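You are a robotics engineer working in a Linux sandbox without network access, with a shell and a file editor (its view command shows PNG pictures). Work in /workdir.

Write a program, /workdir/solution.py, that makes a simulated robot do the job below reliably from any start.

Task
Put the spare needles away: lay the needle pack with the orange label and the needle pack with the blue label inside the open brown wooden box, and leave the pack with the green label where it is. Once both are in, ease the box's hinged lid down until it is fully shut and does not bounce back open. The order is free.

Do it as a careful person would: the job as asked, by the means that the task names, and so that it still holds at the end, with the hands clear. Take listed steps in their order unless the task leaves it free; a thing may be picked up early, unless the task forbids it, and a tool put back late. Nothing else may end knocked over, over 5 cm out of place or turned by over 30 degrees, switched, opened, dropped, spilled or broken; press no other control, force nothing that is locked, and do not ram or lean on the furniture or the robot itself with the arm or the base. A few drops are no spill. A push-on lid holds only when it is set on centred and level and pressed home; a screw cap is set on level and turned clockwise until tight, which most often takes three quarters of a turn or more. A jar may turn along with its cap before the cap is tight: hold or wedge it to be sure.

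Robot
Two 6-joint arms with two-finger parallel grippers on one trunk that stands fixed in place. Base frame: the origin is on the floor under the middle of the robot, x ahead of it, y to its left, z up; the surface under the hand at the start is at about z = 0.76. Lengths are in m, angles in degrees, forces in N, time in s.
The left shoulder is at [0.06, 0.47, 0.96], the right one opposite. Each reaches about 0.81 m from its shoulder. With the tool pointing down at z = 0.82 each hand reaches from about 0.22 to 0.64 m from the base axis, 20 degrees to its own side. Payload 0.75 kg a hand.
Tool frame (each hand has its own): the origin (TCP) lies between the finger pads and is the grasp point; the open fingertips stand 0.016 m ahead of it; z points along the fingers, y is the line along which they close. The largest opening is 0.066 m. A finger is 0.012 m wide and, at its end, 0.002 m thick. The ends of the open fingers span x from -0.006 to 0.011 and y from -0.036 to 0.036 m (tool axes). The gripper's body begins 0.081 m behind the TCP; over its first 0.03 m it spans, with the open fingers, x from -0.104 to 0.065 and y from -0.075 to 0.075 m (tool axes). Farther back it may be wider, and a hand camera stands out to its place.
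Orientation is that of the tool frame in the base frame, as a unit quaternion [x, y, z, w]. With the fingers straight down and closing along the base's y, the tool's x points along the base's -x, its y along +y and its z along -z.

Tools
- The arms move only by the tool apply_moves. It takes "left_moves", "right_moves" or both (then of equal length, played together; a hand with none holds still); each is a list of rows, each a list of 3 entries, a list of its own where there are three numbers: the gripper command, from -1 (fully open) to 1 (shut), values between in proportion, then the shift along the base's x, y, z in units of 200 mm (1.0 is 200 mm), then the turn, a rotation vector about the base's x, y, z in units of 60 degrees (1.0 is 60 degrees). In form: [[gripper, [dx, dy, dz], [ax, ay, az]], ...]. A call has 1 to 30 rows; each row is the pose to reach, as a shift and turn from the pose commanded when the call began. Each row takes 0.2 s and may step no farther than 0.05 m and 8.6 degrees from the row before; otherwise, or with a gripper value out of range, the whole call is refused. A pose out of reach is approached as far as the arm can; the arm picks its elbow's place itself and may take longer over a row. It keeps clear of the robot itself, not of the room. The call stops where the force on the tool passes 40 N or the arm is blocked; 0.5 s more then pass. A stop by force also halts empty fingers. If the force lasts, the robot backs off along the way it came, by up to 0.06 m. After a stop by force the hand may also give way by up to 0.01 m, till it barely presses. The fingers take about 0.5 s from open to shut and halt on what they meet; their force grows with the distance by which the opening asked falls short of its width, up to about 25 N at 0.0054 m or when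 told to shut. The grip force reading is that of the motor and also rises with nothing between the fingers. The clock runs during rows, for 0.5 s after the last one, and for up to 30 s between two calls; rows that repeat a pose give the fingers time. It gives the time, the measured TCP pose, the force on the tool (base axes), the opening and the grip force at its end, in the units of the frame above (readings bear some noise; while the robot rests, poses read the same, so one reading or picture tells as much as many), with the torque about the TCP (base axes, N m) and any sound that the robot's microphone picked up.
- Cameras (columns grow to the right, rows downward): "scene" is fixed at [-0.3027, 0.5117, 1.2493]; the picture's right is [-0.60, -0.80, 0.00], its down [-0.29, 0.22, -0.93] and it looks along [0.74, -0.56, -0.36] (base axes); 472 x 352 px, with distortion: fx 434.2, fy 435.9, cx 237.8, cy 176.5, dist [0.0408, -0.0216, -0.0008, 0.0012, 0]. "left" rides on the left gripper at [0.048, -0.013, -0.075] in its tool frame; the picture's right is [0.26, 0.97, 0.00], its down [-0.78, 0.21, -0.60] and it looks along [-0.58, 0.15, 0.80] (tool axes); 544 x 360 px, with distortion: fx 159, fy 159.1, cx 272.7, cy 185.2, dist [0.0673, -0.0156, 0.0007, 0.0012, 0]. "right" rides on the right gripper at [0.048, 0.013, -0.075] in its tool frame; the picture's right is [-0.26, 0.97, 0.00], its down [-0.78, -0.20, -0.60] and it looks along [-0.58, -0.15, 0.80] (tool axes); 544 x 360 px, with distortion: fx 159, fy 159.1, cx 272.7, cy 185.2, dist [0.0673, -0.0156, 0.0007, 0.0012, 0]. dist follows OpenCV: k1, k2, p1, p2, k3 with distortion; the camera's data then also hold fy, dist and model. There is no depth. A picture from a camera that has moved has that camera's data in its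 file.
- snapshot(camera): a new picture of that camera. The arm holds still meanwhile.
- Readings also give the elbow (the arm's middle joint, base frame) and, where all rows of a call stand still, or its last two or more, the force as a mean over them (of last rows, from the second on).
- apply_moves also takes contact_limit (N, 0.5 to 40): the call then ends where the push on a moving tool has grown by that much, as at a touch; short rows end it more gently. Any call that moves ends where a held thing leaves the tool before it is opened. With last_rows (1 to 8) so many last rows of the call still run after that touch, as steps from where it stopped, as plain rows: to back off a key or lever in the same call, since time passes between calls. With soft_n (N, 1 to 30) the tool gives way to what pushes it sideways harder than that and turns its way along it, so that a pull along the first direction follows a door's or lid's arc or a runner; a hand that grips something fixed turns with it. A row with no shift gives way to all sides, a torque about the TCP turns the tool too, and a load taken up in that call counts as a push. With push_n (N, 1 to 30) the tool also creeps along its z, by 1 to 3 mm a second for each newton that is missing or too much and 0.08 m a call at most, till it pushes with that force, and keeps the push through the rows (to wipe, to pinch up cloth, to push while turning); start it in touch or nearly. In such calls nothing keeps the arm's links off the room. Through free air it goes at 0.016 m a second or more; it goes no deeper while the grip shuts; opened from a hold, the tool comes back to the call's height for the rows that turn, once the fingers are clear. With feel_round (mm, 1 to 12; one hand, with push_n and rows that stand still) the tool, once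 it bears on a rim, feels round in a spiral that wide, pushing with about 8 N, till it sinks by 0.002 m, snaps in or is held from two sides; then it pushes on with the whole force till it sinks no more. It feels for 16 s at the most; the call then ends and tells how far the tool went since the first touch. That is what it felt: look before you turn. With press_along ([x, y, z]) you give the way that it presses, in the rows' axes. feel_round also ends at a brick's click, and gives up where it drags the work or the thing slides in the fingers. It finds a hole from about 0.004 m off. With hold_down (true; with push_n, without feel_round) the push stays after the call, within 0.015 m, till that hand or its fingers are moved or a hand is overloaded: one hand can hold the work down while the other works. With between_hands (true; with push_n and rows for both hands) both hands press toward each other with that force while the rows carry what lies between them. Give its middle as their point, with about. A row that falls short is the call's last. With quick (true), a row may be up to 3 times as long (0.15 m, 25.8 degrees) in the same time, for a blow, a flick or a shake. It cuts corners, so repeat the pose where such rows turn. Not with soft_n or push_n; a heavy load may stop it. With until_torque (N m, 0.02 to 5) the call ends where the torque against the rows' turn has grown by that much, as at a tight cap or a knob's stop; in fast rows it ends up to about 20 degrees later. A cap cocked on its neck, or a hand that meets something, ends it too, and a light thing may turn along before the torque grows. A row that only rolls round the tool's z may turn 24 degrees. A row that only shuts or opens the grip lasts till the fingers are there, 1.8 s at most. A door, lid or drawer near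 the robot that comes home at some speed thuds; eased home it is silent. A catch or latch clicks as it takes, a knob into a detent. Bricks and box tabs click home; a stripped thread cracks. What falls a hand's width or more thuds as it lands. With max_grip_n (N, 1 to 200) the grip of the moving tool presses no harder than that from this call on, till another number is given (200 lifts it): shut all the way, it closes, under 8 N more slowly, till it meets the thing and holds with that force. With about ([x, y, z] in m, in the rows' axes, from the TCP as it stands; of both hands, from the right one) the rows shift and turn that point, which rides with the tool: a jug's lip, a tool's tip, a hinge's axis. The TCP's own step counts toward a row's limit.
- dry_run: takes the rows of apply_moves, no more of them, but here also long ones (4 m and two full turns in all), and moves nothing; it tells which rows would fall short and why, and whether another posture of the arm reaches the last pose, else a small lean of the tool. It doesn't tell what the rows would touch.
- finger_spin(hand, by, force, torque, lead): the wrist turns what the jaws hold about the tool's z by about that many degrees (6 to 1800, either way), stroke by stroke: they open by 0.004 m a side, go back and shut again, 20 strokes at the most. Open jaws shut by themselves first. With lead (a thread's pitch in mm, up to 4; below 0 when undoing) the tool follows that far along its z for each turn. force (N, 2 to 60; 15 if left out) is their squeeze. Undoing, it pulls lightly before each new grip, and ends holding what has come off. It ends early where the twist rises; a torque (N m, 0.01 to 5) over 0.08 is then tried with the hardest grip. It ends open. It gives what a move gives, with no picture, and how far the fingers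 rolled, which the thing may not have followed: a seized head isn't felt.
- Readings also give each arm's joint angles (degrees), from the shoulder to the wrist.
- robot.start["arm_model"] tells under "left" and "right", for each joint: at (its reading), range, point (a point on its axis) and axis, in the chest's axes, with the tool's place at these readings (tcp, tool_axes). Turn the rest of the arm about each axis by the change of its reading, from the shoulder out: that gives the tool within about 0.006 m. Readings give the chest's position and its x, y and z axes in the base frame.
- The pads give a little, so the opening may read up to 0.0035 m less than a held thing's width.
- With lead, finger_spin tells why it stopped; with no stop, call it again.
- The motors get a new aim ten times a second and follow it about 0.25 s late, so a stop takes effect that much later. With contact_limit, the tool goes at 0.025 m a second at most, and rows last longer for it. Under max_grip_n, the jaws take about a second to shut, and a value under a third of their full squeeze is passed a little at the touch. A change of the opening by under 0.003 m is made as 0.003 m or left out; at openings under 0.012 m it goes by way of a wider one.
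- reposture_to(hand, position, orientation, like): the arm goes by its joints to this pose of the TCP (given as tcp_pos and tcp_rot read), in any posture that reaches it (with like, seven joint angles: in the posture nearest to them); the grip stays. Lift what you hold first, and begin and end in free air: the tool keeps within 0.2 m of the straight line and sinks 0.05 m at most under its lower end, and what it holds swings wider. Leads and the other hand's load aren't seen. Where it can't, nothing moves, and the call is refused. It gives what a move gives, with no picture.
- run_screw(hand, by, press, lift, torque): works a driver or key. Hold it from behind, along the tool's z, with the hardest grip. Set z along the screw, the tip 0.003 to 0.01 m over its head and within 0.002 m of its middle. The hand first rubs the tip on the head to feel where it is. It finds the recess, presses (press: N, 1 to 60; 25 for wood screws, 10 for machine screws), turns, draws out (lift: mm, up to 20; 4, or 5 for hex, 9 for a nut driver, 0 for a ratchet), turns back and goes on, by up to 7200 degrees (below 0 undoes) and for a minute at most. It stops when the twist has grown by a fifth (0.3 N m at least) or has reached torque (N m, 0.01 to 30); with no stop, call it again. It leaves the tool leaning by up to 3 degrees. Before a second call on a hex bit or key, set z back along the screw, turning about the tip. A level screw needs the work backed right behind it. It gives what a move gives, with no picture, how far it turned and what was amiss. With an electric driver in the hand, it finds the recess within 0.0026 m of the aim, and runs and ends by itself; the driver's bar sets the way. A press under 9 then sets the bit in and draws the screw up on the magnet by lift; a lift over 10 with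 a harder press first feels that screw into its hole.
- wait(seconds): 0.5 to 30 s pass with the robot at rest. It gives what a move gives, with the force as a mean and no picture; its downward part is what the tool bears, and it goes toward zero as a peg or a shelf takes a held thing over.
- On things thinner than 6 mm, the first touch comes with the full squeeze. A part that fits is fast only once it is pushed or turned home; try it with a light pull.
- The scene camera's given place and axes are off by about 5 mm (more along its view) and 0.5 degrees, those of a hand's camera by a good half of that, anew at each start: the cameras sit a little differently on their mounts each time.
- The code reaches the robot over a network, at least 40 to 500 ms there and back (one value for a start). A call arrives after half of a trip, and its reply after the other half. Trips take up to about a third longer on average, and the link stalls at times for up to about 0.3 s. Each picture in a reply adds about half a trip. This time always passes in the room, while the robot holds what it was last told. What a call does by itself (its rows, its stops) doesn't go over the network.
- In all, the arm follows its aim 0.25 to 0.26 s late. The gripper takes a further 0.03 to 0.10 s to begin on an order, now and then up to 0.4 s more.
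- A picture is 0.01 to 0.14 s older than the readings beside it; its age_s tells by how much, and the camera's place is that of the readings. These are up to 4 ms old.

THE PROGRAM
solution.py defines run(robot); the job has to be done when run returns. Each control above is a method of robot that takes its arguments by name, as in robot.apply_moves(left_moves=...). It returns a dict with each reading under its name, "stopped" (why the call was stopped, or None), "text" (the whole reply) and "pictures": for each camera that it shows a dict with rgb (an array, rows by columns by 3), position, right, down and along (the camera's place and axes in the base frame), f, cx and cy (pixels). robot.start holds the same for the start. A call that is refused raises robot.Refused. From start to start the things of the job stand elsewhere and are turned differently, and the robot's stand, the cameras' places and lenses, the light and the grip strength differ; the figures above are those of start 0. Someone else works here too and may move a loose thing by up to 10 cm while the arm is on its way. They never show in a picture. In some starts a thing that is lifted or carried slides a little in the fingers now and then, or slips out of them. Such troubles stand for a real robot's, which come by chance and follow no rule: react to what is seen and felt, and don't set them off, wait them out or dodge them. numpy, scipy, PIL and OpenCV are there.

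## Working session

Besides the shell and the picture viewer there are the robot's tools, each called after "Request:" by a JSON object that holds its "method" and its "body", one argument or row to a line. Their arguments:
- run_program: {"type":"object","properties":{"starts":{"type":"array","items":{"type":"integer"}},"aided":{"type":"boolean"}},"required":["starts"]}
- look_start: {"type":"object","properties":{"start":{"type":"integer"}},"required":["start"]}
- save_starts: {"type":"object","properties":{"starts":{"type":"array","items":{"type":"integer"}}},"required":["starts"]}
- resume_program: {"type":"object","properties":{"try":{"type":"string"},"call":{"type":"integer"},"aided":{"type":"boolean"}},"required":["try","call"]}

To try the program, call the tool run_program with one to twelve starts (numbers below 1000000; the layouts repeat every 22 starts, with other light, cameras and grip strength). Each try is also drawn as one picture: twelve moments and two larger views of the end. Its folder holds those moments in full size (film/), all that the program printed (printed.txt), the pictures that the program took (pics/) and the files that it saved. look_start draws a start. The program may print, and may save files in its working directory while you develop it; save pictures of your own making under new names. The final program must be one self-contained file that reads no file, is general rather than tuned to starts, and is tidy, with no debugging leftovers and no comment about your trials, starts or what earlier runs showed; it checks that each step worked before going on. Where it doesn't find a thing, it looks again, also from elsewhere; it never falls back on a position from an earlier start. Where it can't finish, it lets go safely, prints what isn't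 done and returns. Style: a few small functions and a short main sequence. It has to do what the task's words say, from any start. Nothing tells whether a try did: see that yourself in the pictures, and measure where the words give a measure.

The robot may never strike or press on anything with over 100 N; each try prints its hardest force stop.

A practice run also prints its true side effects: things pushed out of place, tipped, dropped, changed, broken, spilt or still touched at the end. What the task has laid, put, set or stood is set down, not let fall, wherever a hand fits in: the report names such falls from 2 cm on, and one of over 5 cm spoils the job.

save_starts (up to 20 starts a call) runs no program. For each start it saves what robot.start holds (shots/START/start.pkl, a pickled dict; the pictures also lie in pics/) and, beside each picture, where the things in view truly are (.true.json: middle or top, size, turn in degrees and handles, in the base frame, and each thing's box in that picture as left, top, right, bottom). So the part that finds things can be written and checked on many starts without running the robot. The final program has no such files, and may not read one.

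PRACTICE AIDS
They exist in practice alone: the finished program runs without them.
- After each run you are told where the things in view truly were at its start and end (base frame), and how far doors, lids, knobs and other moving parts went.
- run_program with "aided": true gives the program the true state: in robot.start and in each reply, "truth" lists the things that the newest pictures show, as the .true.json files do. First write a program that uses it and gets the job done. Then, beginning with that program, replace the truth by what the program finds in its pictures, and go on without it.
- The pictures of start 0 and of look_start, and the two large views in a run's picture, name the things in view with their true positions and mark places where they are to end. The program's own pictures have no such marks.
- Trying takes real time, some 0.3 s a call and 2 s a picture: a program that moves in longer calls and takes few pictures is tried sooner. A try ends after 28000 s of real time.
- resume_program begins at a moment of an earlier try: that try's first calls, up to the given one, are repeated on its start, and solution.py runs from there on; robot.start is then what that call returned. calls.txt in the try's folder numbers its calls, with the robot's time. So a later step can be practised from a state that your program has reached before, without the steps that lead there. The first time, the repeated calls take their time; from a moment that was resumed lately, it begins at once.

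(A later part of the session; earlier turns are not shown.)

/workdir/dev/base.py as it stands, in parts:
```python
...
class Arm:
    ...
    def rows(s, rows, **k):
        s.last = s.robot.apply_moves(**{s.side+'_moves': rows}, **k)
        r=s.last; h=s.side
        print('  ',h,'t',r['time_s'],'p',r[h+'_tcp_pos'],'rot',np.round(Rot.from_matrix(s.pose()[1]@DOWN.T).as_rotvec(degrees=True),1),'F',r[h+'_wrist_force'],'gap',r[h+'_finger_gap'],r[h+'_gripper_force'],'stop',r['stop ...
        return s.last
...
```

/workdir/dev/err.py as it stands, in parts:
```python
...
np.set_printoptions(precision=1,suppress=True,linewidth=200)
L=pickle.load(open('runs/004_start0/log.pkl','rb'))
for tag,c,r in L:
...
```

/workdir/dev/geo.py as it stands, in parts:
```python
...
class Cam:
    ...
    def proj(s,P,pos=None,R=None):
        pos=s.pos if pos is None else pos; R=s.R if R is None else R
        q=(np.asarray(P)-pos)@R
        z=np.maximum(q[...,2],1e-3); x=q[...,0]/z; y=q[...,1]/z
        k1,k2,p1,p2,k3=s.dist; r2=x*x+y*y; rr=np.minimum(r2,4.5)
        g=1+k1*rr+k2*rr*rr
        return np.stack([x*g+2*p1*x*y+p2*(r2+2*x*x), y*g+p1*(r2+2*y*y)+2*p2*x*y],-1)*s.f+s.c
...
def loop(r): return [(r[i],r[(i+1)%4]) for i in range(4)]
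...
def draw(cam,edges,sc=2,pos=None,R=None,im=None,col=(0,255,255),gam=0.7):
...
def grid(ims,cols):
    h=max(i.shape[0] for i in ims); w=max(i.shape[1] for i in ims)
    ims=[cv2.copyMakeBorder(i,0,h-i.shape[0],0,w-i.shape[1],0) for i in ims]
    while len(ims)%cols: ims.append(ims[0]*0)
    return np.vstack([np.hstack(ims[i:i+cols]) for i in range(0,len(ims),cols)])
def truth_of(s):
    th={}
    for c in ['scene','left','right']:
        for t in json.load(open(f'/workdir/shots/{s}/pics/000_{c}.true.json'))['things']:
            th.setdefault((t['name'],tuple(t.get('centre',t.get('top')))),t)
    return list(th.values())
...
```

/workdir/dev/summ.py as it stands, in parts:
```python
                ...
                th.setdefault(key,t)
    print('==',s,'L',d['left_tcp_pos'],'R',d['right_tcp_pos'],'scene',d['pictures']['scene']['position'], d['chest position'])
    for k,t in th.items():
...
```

```bash
cd /workdir; cat > dev/grip.py <<'E'
from geo import *
def boxe(x0,x1,y0,y1,z0,z1):
    a=np.array([[x0,y0,z0],[x1,y0,z0],[x1,y1,z0],[x0,y1,z0]]); b=a.copy(); b[:,2]=z1
    return loop(a)+loop(b)+list(zip(a,b))
ims=[]
for s,side in ((15,'left'),(22,'right'),(7,'left'),(31,'left'),(11,'right'),(17,'right')):
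    d=pickle.load(open(f'shots/{s}/start.pkl','rb')); cam=Cam(d['pictures']['scene'])
    p=np.array(d[side+'_tcp_pos']); R=Rot.from_quat(d[side+'_tcp_rot']).as_matrix()
    E=boxe(-.104,.065,-.075,.075,-.081,-.111)+boxe(-.006,.011,-.036,.036,.016,0)
    E=[(R@a+p,R@b+p) for a,b in E]
    im=draw(cam,E,4,gam=0.45); c=(cam.proj(p-0.08*R[:,2])*4).astype(int)
    im=cv2.copyMakeBorder(im,300,300,300,300,0); ims.append(im[c[1]:c[1]+600,c[0]:c[0]+600])
cv2.imwrite('dev/a.png',grid(ims,3))
E
python3 dev/grip.py
```

```text
(no output)
```

View /workdir/dev/a.png

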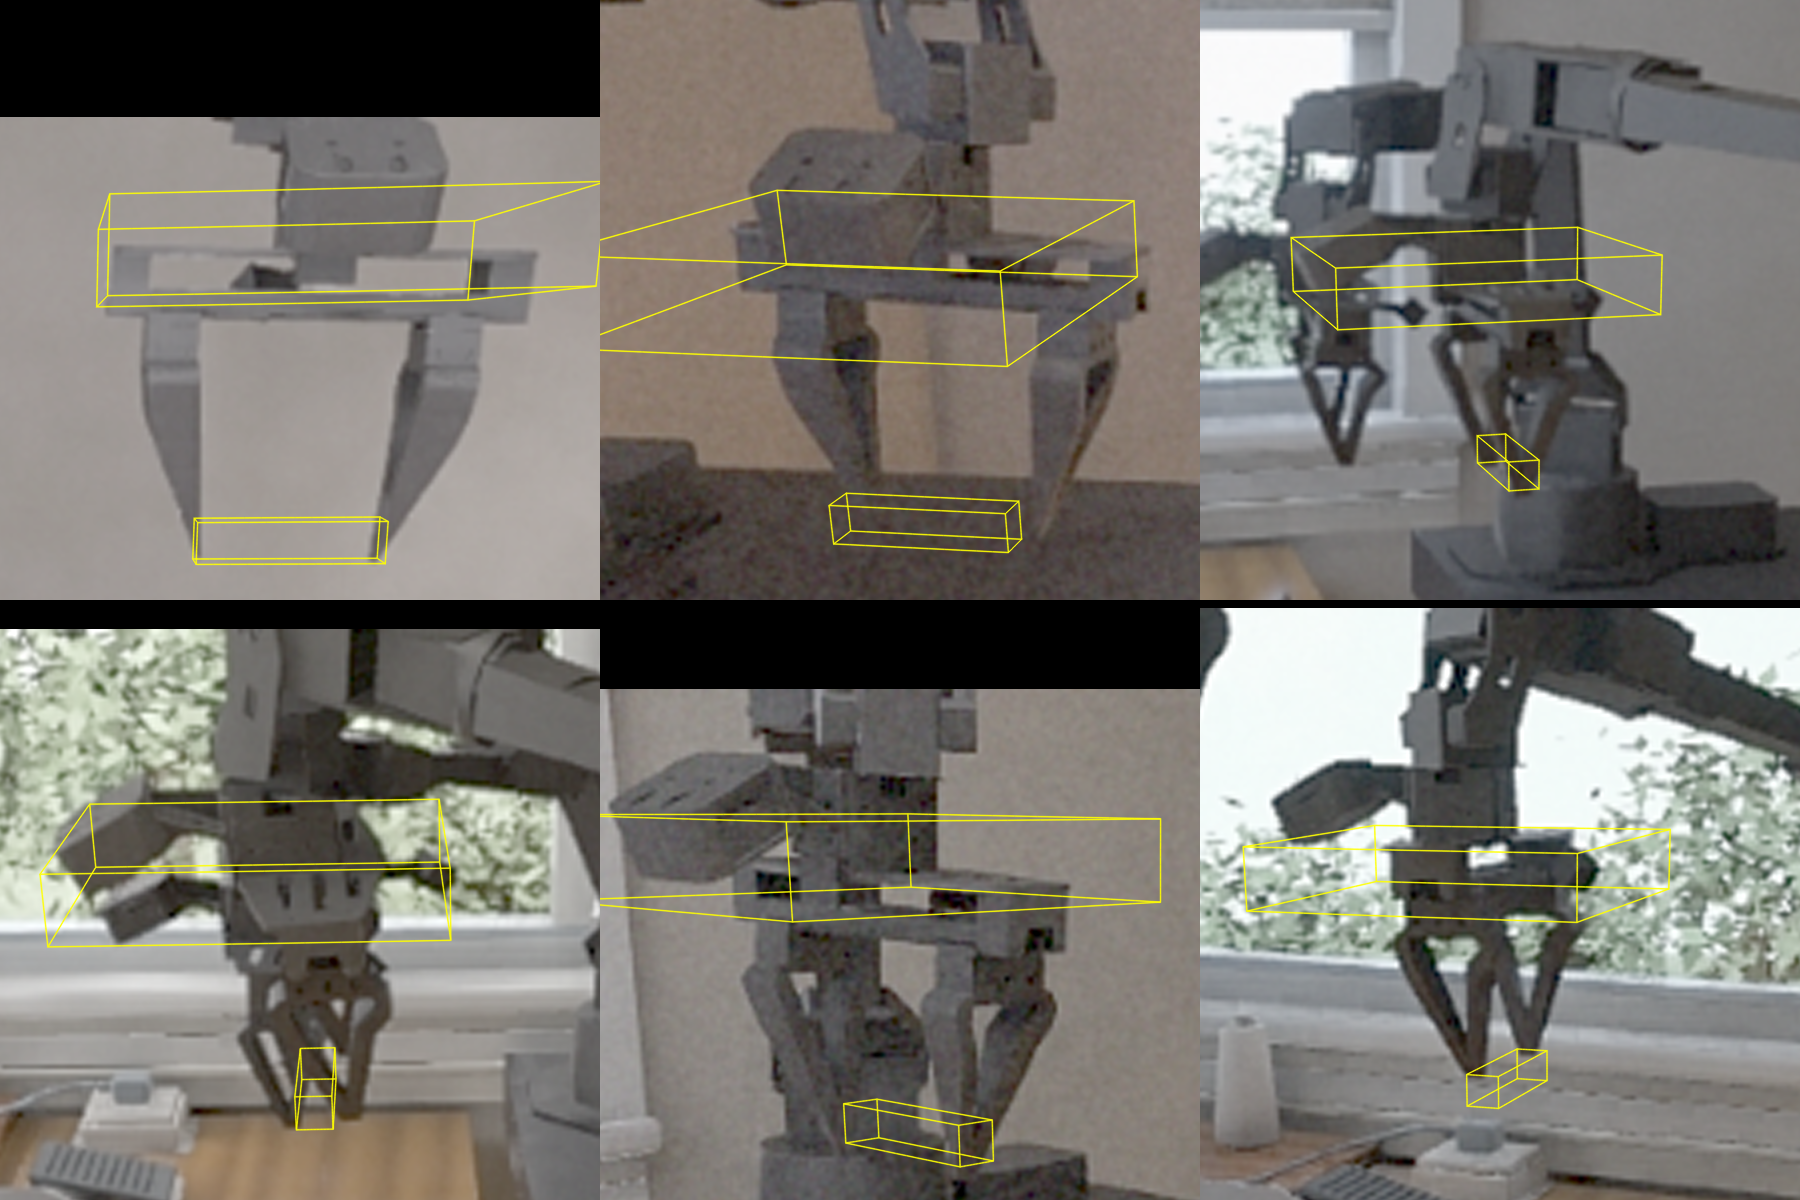

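```bash
cd /workdir; cat > dev/fz.py <<'E'
from geo import *
L=pickle.load(open('runs/004_start0/log.pkl','rb'))
ims=[]
for i in (4,6):
    tag,c,r=L[i]; im=(255*(r['pictures'][c]['rgb'][:,:,::-1]/255.)**0.5).astype(np.uint8)
    x0,y0,w,h,s=130,110,300,170,6
    im=cv2.resize(im[y0:y0+h,x0:x0+w],None,fx=s,fy=s,interpolation=cv2.INTER_CUBIC)
    for x in range(x0,x0+w,10): cv2.line(im,(int((x-x0+.5)*s),0),(int((x-x0+.5)*s),8),(0,255,255)); x%20==0 and cv2.putText(im,str(x),(int((x-x0)*s)-12,22),0,.45,(0,255,255))
    for y in range(y0,y0+h,10): cv2.line(im,(0,int((y-y0+.5)*s)),(8,int((y-y0+.5)*s)),(0,255,255)); cv2.putText(im,str(y),(10,int((y-y0)*s)+8),0,.45,(0,255,255))
    ims.append(im)
cv2.imwrite('dev/a.png',grid(ims,1))
E
python3 dev/fz.py
```

```text
(no output)
```

View /workdir/dev/a.png

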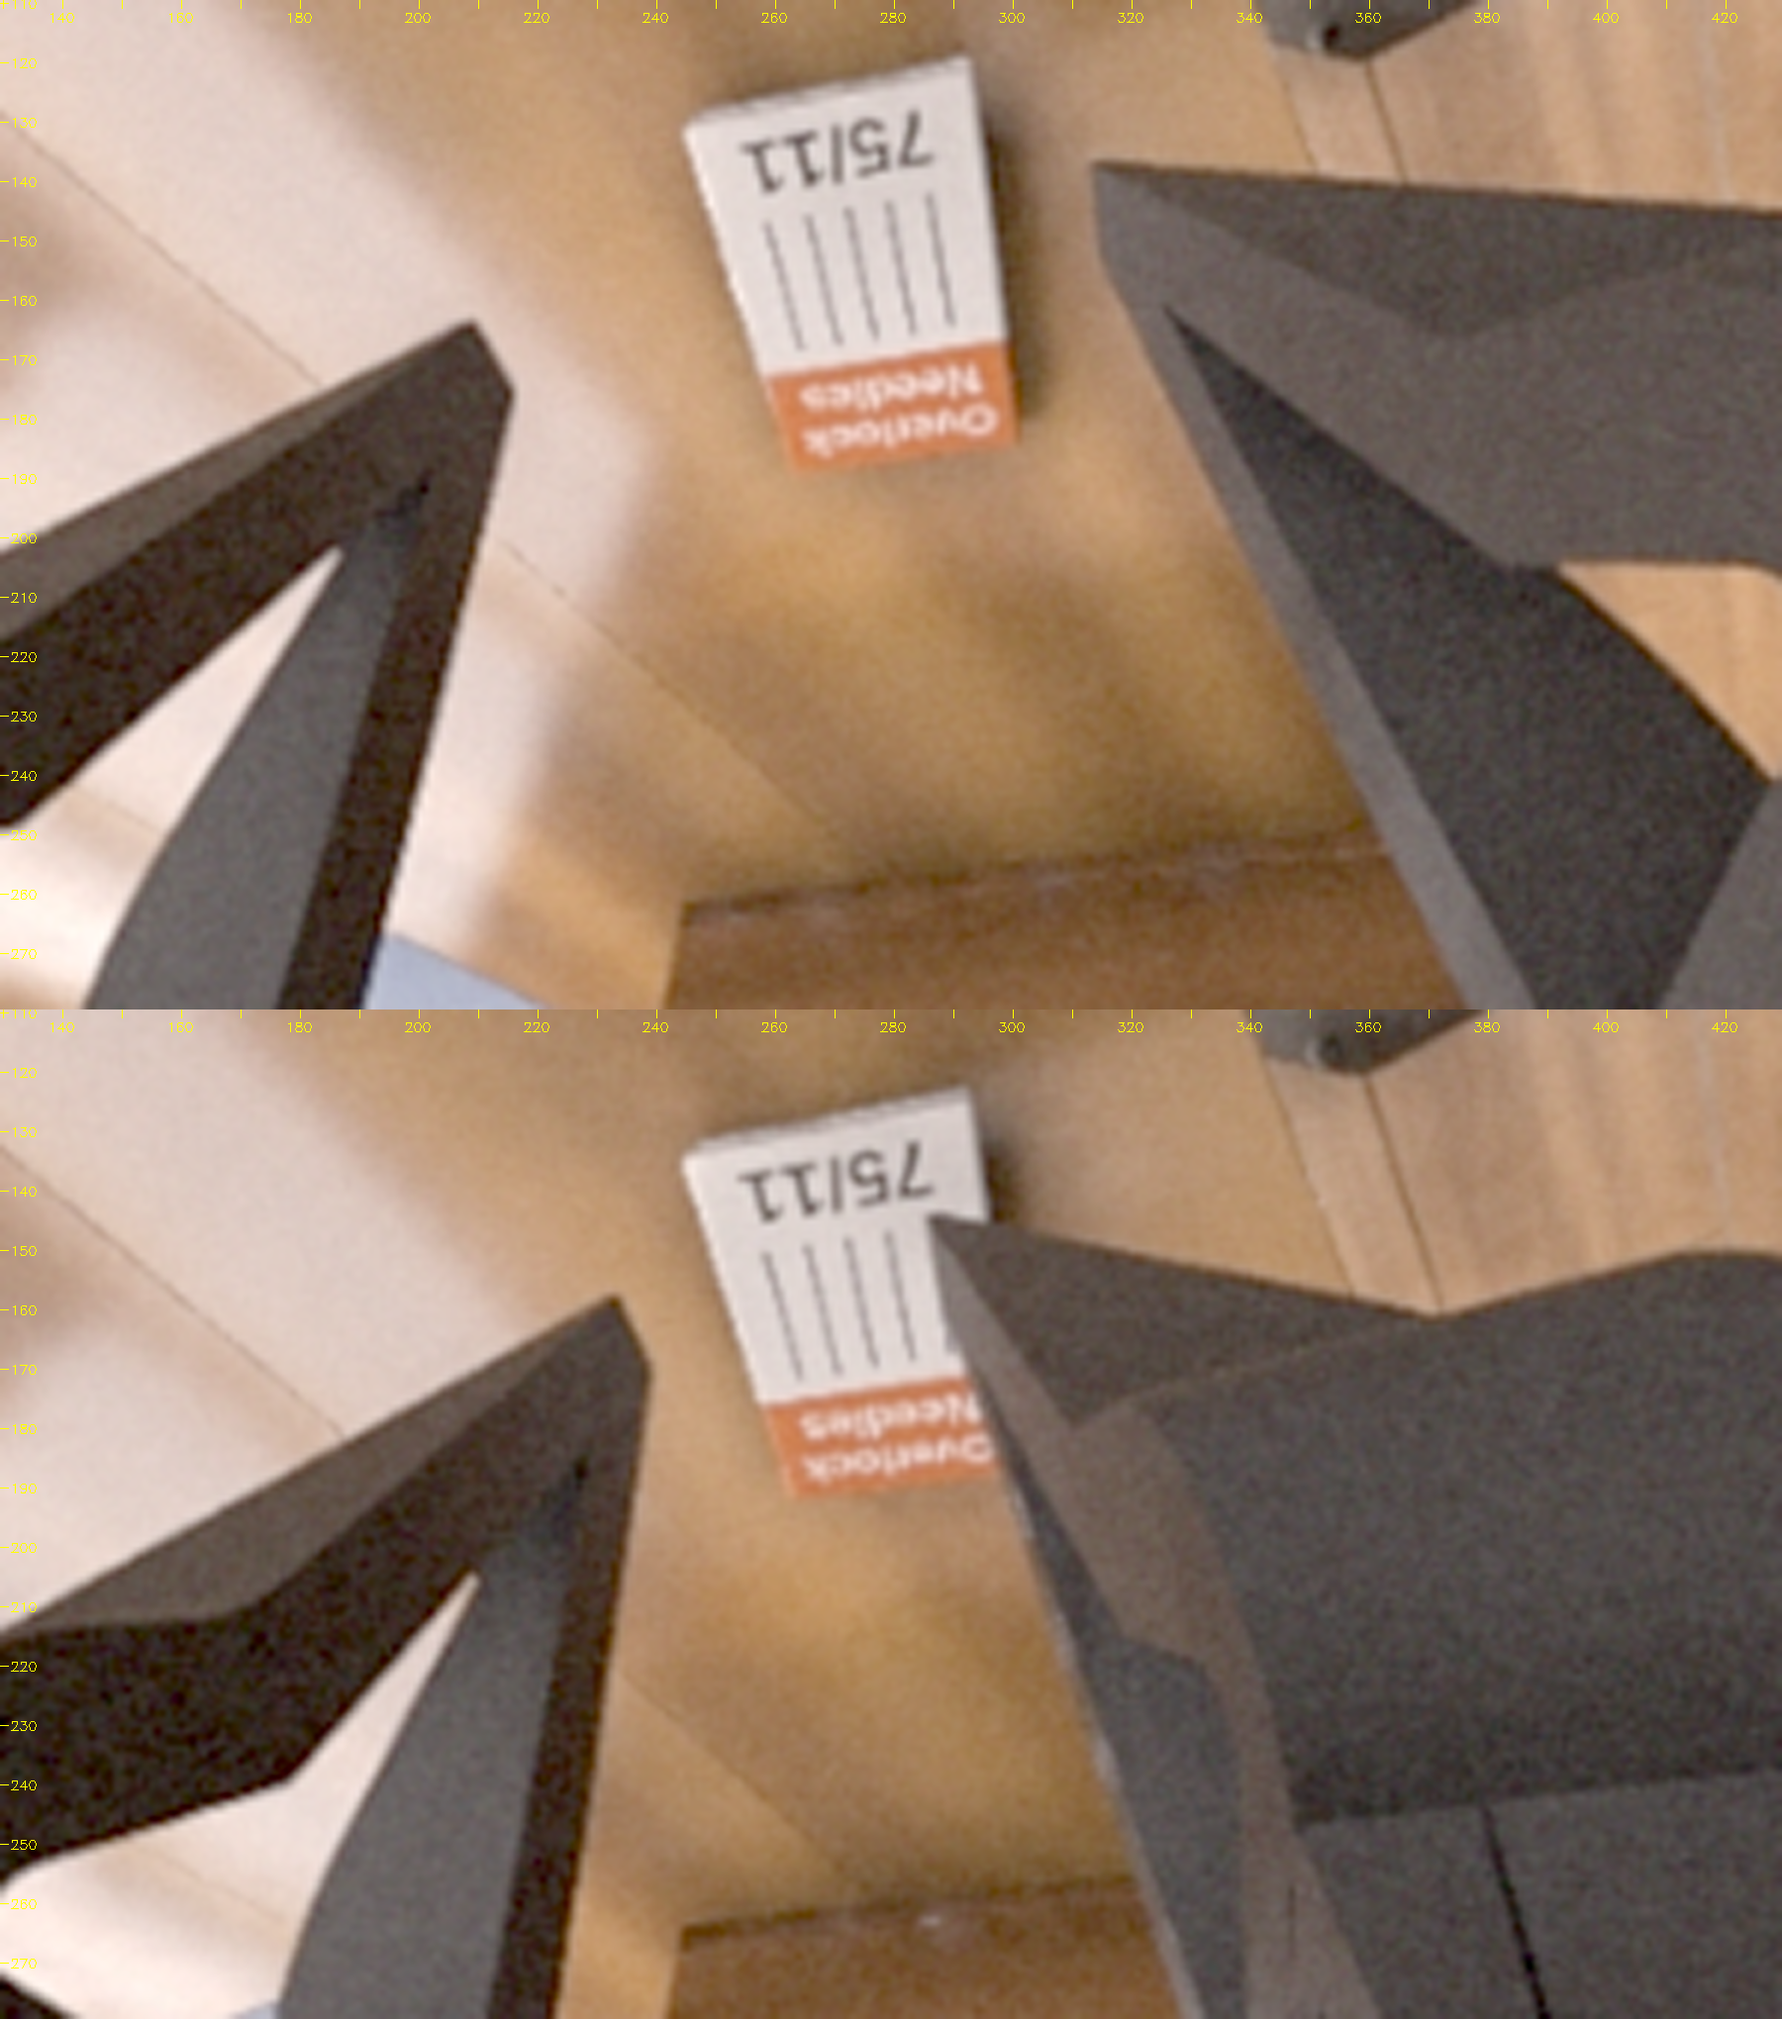

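```bash
cd /workdir; cat > dev/core0.py <<'E'
import numpy as np, cv2, pickle
from scipy.spatial.transform import Rotation
TABLE = 0.76
TIP = 0.016
def frame(x=0.0, y=0.0, z=0.0, **turns):
    x, y, z, *angles = np.broadcast_arrays(x, y, z, *turns.values())
    pose = np.zeros(x.shape + (4, 4)) + np.eye(4)
    for name, angle in zip(turns, angles):
        i = "xyz".index(name[1]); j, k = (i + 1) % 3, (i + 2) % 3
        turn = np.zeros_like(pose) + np.eye(4)
        turn[..., j, j] = turn[..., k, k] = np.cos(np.radians(angle))
        turn[..., k, j] = np.sin(np.radians(angle)); turn[..., j, k] = -turn[..., k, j]
        pose = pose @ turn
    pose[..., :3, 3] = np.stack([x, y, z], -1)
    return pose
def carry(pose, points):
    return np.asarray(points) @ np.swapaxes(pose[..., :3, :3], -1, -2) + pose[..., None, :3, 3]
def grid(*axes):
    return [a.ravel() for a in np.meshgrid(*axes, indexing="ij")]
def beads(a, b, n): return np.linspace(a, b, n)
DOWN = frame(ry=180)
def hand_balls(gap):
    parts = [beads([-.05, 0, -.112, .028], [-.08, 0, -.112, .03], 2), [[.045, 0, -.085, .02]], beads([0, 0, -.12, .035], [0, 0, -.21, .035], 4)]
    for s in (-1, 1):
        y = gap / 2
        parts += [beads([.0025 + s * .017, -.06, -.088, .016], [.0025 + s * .017, .06, -.088, .016], 7)]
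        for t in (-1, 0, 1):
            parts += [beads([.0025 + t * .002, s * (y + .001), .0135, .0025], [.0025 + t * .021, s * (y + .0105), -.056, .0115], 8)]
    return np.vstack(parts)
def lid_frame(angle): return frame(0, .056, .045, rx=-np.asarray(angle))
def box_solids(box, lid=100):
    s = [(box @ frame(sg * .085, 0, .0225), (.005, .055, .0225)) for sg in (-1, 1)]
    s += [(box @ frame(0, sg * .05, .0225), (.09, .005, .0225)) for sg in (-1, 1)]
    s += [(box @ lid_frame(lid) @ frame(0, -.06, .004), (.09, .06, .004)), (box @ lid_frame(lid) @ frame(0, -.1013, .017), (.008, .008, .009))]
    return s
def distance(balls, radii, solids):
    least = np.full(balls.shape[:-2], 1.0)
    for pose, half in solids:
        out = np.abs((balls - pose[:3, 3]) @ pose[:3, :3]) - half
        d = np.linalg.norm(np.maximum(out, 0), axis=-1) + np.minimum(out.max(-1), 0) - radii
        least = np.minimum(least, d.min(-1))
    return least
PLAY = np.array([.2, .7, .45, .1, .2, .1])
class Arm:
    def __init__(s, robot, side):
        m = robot.start["arm_model"][side]; pts = np.array(m["point"])
        s.robot, s.side, s.reading = robot, side, robot.start
        s.shoulder = pts[1] + robot.start["chest position"]
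        s.upper, s.fore, s.hand = np.linalg.norm(np.diff([pts[1], pts[3], pts[5], m["tcp"]], axis=0), axis=1)
        s.slack = np.zeros(6); s.grip = -1.0
    def read(s):
        T = frame(*s.reading[s.side + "_tcp_pos"]); T[:3, :3] = Rotation.from_quat(s.reading[s.side + "_tcp_rot"]).as_matrix(); return T
    def ik(s, T):
        w = T[..., :3, 3] - s.hand * T[..., :3, 2] - s.shoulder
        d = np.linalg.norm(w, axis=-1); yaw = np.degrees(np.arctan2(w[..., 1], w[..., 0])); rise = np.degrees(np.arcsin(w[..., 2] / d))
        a, b = (np.degrees(np.arccos(np.clip((u * u + d * d - v * v) / (2 * u * d), -1, 1))) for u, v in ((s.upper, s.fore), (s.fore, s.upper)))
        M = np.swapaxes(frame(rz=yaw, ry=b - rise), -1, -2) @ T @ frame(ry=-90)
        wrist = np.degrees([np.arctan2(M[..., 1, 0], -M[..., 2, 0]), np.arccos(np.clip(M[..., 0, 0], -1, 1)), np.arctan2(M[..., 0, 1], M[..., 0, 2])])
        return np.stack([yaw, 90 - rise - a, a + b, *wrist], -1)
    def links(s, q):
        q = np.moveaxis(q, -1, 0)
        elbow = frame(*s.shoulder, rz=q[0], ry=q[1] - 90) @ frame(s.upper, ry=q[2])
        wrist = elbow @ frame(s.fore, rx=q[3], ry=q[4])
        return elbow, wrist, wrist @ frame(s.hand, rx=q[5], ry=90)
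    def fk(s, q): return s.links(q)[2]
    def spare(s, q):
        return np.minimum(q - [-100, -60, 22, -100, 15, -172], [100, 79, 150, 100, 122, 172] - q).min(-1)
    def clearance(s, q, gap, solids):
        elbow, wrist, T = s.links(q); b = hand_balls(gap)
        fore = np.stack([elbow[..., :3, 3] * t + wrist[..., :3, 3] * (1 - t) for t in (.1, .2, .3, .4, .5, .65)], -2)
        return distance(np.concatenate([carry(T, b[:, :3]), fore], -2), np.r_[b[:, 3], [.035] * 6], solids)
    def now(s): return s.ik(s.read())
    def follow(s, path, pace=1.0, hold=1, **opt):
        q = s.now(); steps = []
        for goal in path:
            Ts = s.fk(np.linspace(q, goal, 9))
            length = np.linalg.norm(np.diff(Ts[:, :3, 3], axis=0), axis=1).sum()
            turn = np.degrees(Rotation.from_matrix(Ts[1:, :3, :3] @ Ts[:-1, :3, :3].swapaxes(1, 2)).magnitude().sum())
            n = int(np.ceil(max(length / .026, turn / 5, .1) / pace))
            steps += list(np.linspace(q, goal, n + 1)[1:]); q = goal
        steps += [q] * hold
        for i in range(0, len(steps), 28):
            q = s.now(); base = s.fk(q + PLAY * s.slack); slack = s.slack; rows = []
            for goal in steps[i:i + 28]:
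                slack = np.clip(slack + (goal - q) / .15, -1, 1); q = goal
                aim = s.fk(q + PLAY * slack)
                rows.append([s.grip, list((aim - base)[:3, 3] / .2), list(Rotation.from_matrix(aim[:3, :3] @ base[:3, :3].T).as_rotvec(degrees=True) / 60)])
            s.reading = s.robot.apply_moves(**{s.side + "_moves": rows}, **opt)
            s.slack = np.clip(slack + (q - s.now()) / PLAY, -1, 1)
            if s.reading["stopped"]: return False
        return True
    def route(s, goal, gap, solids, margin=.025):
        rng = np.random.default_rng(0); start = s.now()
        mid = s.fk(start + (goal - start) * rng.uniform(0, 1, (400, 1)))
        via = frame(*rng.normal([0, 0, .07], [.05, .05, .06], (400, 3)).T) @ mid @ frame(rx=rng.normal(0, 12, 400), ry=rng.normal(0, 12, 400))
        via = np.vstack([(start + goal) / 2, s.ik(via)]); via = via[s.spare(via) > min(0, s.spare(start), s.spare(goal)) - .01]
        qs = np.concatenate([np.linspace(start, via, 12, axis=1)[:, 1:], np.linspace(via, goal, 12, axis=1)[:, 1:]], 1)
        c = np.minimum(s.clearance(qs, gap, solids), margin)
        P = s.fk(qs)[..., :3, 3]
        cost = np.linalg.norm(np.diff(P, axis=1), axis=-1).sum(1) - 30 * c.min(1) - 30 * c.mean(1) + .0005 * np.abs(np.diff(qs, axis=1)).sum((1, 2))
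        i = cost.argmin(); return [via[i], goal], c[i].min()
def grasps(pack):
    yaw, pitch = grid([90, -90, 0, 180], np.arange(-40, 41, 10))
    return pack @ frame(rz=yaw, ry=pitch) @ DOWN @ frame(-.0025, 0, -TIP), np.abs(pitch) / 30 + 2 * (yaw % 180 == 0)
def lays(box):
    x, y, yaw, pitch, roll = grid([-.03, .03], [-.008, 0], np.arange(0, 360, 15), np.arange(-30, 31, 10), [-15, -8, 0, 8, 15])
    return box @ frame(x, y, .006, rz=yaw, rx=roll, ry=pitch) @ DOWN @ frame(-.0025, 0, -TIP), np.abs(pitch) / 30 + np.abs(roll) / 12
def swings(box, angles):
    flip, skew, a, b = (v[:, None] for v in grid([0, 180], np.arange(-45, 46, 15), np.arange(0, 51, 10), np.arange(-30, 41, 10)))
    share = angles / 100
    lean = a * share + b * (1 - share) - angles
    T = box @ lid_frame(angles) @ frame(0, -.1013, .0217) @ frame(rz=90 + skew, ry=lean) @ frame(rz=flip + 180) @ DOWN @ frame(-.0025, 0, -.008)
    return T, (np.abs(skew) / 30 + np.abs(a - 30) / 40 + np.abs(b) / 30 + flip / 180)[:, 0], (flip, skew, a, b)
E
cat > dev/feas.py <<'E'
from core0 import *
import geo
class Fake: pass
for s in range(22):
    rb=Fake(); rb.start=pickle.load(open(f'shots/{s}/start.pkl','rb'))
    th=geo.truth_of(s)+geo.truth_of(s+22 if s<18 else s)
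    b=[t for t in th if t['name']=='needle box' and 'centre' in t][0]; box=frame(*b['centre'][:2],TABLE,rz=b['yaw'])
    packs=[t for t in geo.truth_of(s) if t['name']=='needle pack']
    sol=box_solids(box); line=f'{s:2d} '
    for side in('left','right'):
        A=Arm(rb,side)
        def best(T,cost,gap,sol,need=.008):
            q=A.ik(T); sp=A.spare(q); c=A.clearance(q,gap,sol)
            if sp.ndim>1: sp=sp.min(1); c=c.min(1)
            tot=cost+np.maximum(0,10-sp)/5+np.maximum(0,.015-c)/.005+99*((sp<0)|(c<need)); i=tot.argmin()
            return (f'{tot[i]:4.1f}' if tot[i]<50 else '  --'),i
        line+=f' | {side[0]} packs '+' '.join(best(*grasps(frame(*t['centre'][:2],TABLE,rz=t['yaw'])),.054,sol)[0] for t in sorted(packs,key=lambda t:t['centre'][1])[1:])
        T,c=lays(box); T=np.stack([T,frame(z=.06)@T],1)
        line+=' lay '+best(T,c,.046,sol)[0]
        ang=np.array([100,75,50,25,0.]); T,c,par=swings(box,ang)
        q=A.ik(T); sp=A.spare(q).min(1); cl=np.min([A.clearance(q[:,k],.014,box_solids(box,ang[k])[:5]) for k in range(5)],0)
        tot=c+np.maximum(0,10-sp)/5+np.maximum(0,.007-cl)/.002+99*((sp<0)|(cl<0.002)); i=tot.argmin()
        line+=' lid '+(f'{tot[i]:4.1f} {[int(p[i,0]) for p in par]} {cl[i]*1000:.0f}' if tot[i]<50 else '  --').ljust(28)
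    print(line)
E
time python3 dev/feas.py
```

```text
 0  | l packs  3.7  0.0 lay  0.6 lid  2.7 [0, 30, 30, 0] 5        | r packs  0.3   -- lay   -- lid  1.9 [0, 0, 30, 30] 5       
 1  | l packs  0.3  0.0 lay  0.6 lid  0.8 [0, 0, 30, 0] 5         | r packs  0.0   -- lay  0.8 lid   --                        
 2  | l packs  0.8  0.0 lay  0.6 lid  0.8 [0, 0, 30, 0] 5         | r packs  0.0   -- lay   -- lid   --                        
 3  | l packs  3.8  0.0 lay  0.6 lid  1.1 [0, 0, 30, 10] 5        | r packs  0.0   -- lay   -- lid   --                        
 4  | l packs   --  0.0 lay   -- lid  1.8 [0, 0, 30, 30] 5        | r packs  0.0  3.0 lay  0.6 lid  1.8 [0, -30, 30, 0] 5      
 5  | l packs   --   -- lay   -- lid   --                         | r packs  0.0  3.3 lay   -- lid  1.5 [0, 0, 30, 20] 5       
 6  | l packs   --  0.0 lay  1.7 lid   --                         | r packs  0.0   -- lay  0.6 lid  0.8 [0, 0, 30, 0] 5        
 7  | l packs   --  0.0 lay  0.6 lid   --                         | r packs  0.0   -- lay  0.6 lid  1.3 [0, 15, 30, 0] 5       
 8  | l packs   --  0.0 lay  0.6 lid  1.1 [0, 0, 30, 10] 5        | r packs  0.0   -- lay  0.9 lid   --                        
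 9  | l packs  0.8  0.0 lay  0.6 lid  0.8 [0, 0, 30, 0] 5         | r packs  0.0   -- lay  0.8 lid   --                        
10  | l packs   --  0.0 lay  0.6 lid  0.8 [0, 0, 30, 0] 5         | r packs  0.0   -- lay  0.6 lid  1.8 [0, -30, 30, 0] 5      
11  | l packs  1.9  0.5 lay  0.6 lid  0.8 [0, 0, 30, 0] 5         | r packs  0.0   -- lay  1.8 lid   --                        
12  | l packs   --  0.3 lay   -- lid  1.8 [0, 0, 30, 30] 5        | r packs  0.0   -- lay  0.6 lid   --                        
13  | l packs   --  0.0 lay  0.6 lid  0.8 [0, 0, 30, 0] 5         | r packs  0.0   -- lay  0.8 lid   --                        
14  | l packs   --  0.0 lay   -- lid  5.9 [180, -15, 50, 40] 5    | r packs  1.0   -- lay  0.6 lid  0.8 [0, 0, 30, 0] 5        
15  | l packs   --  0.0 lay  1.1 lid   --                         | r packs  0.7   -- lay  0.6 lid  1.5 [0, 0, 30, 20] 5       
16  | l packs   --  0.0 lay  1.1 lid  2.8 [180, 0, 20, 0] 4       | r packs  0.0   -- lay   -- lid   --                        
17  | l packs  3.0  0.0 lay  0.6 lid  0.8 [0, 0, 30, 0] 5         | r packs  0.0   -- lay   -- lid   --                        
18  | l packs   --  0.0 lay  0.6 lid  3.3 [180, -45, 30, 0] 5     | r packs  0.0   -- lay  1.0 lid   --                        
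19  | l packs   --  0.0 lay  0.6 lid   --                         | r packs  0.0   -- lay  0.6 lid  1.5 [0, 0, 30, 20] 5       
20  | l packs  2.6  0.0 lay  0.6 lid  0.8 [0, 0, 30, 0] 5         | r packs  0.0   -- lay   -- lid  5.9 [180, 15, 50, 40] 5    
21  | l packs   --  0.0 lay   -- lid   --                         | r packs  0.0  2.7 lay  0.6 lid  0.8 [0, 0, 30, 0] 5        
real	0m15.406s
user	0m14.885s
sys	0m0.544s
```

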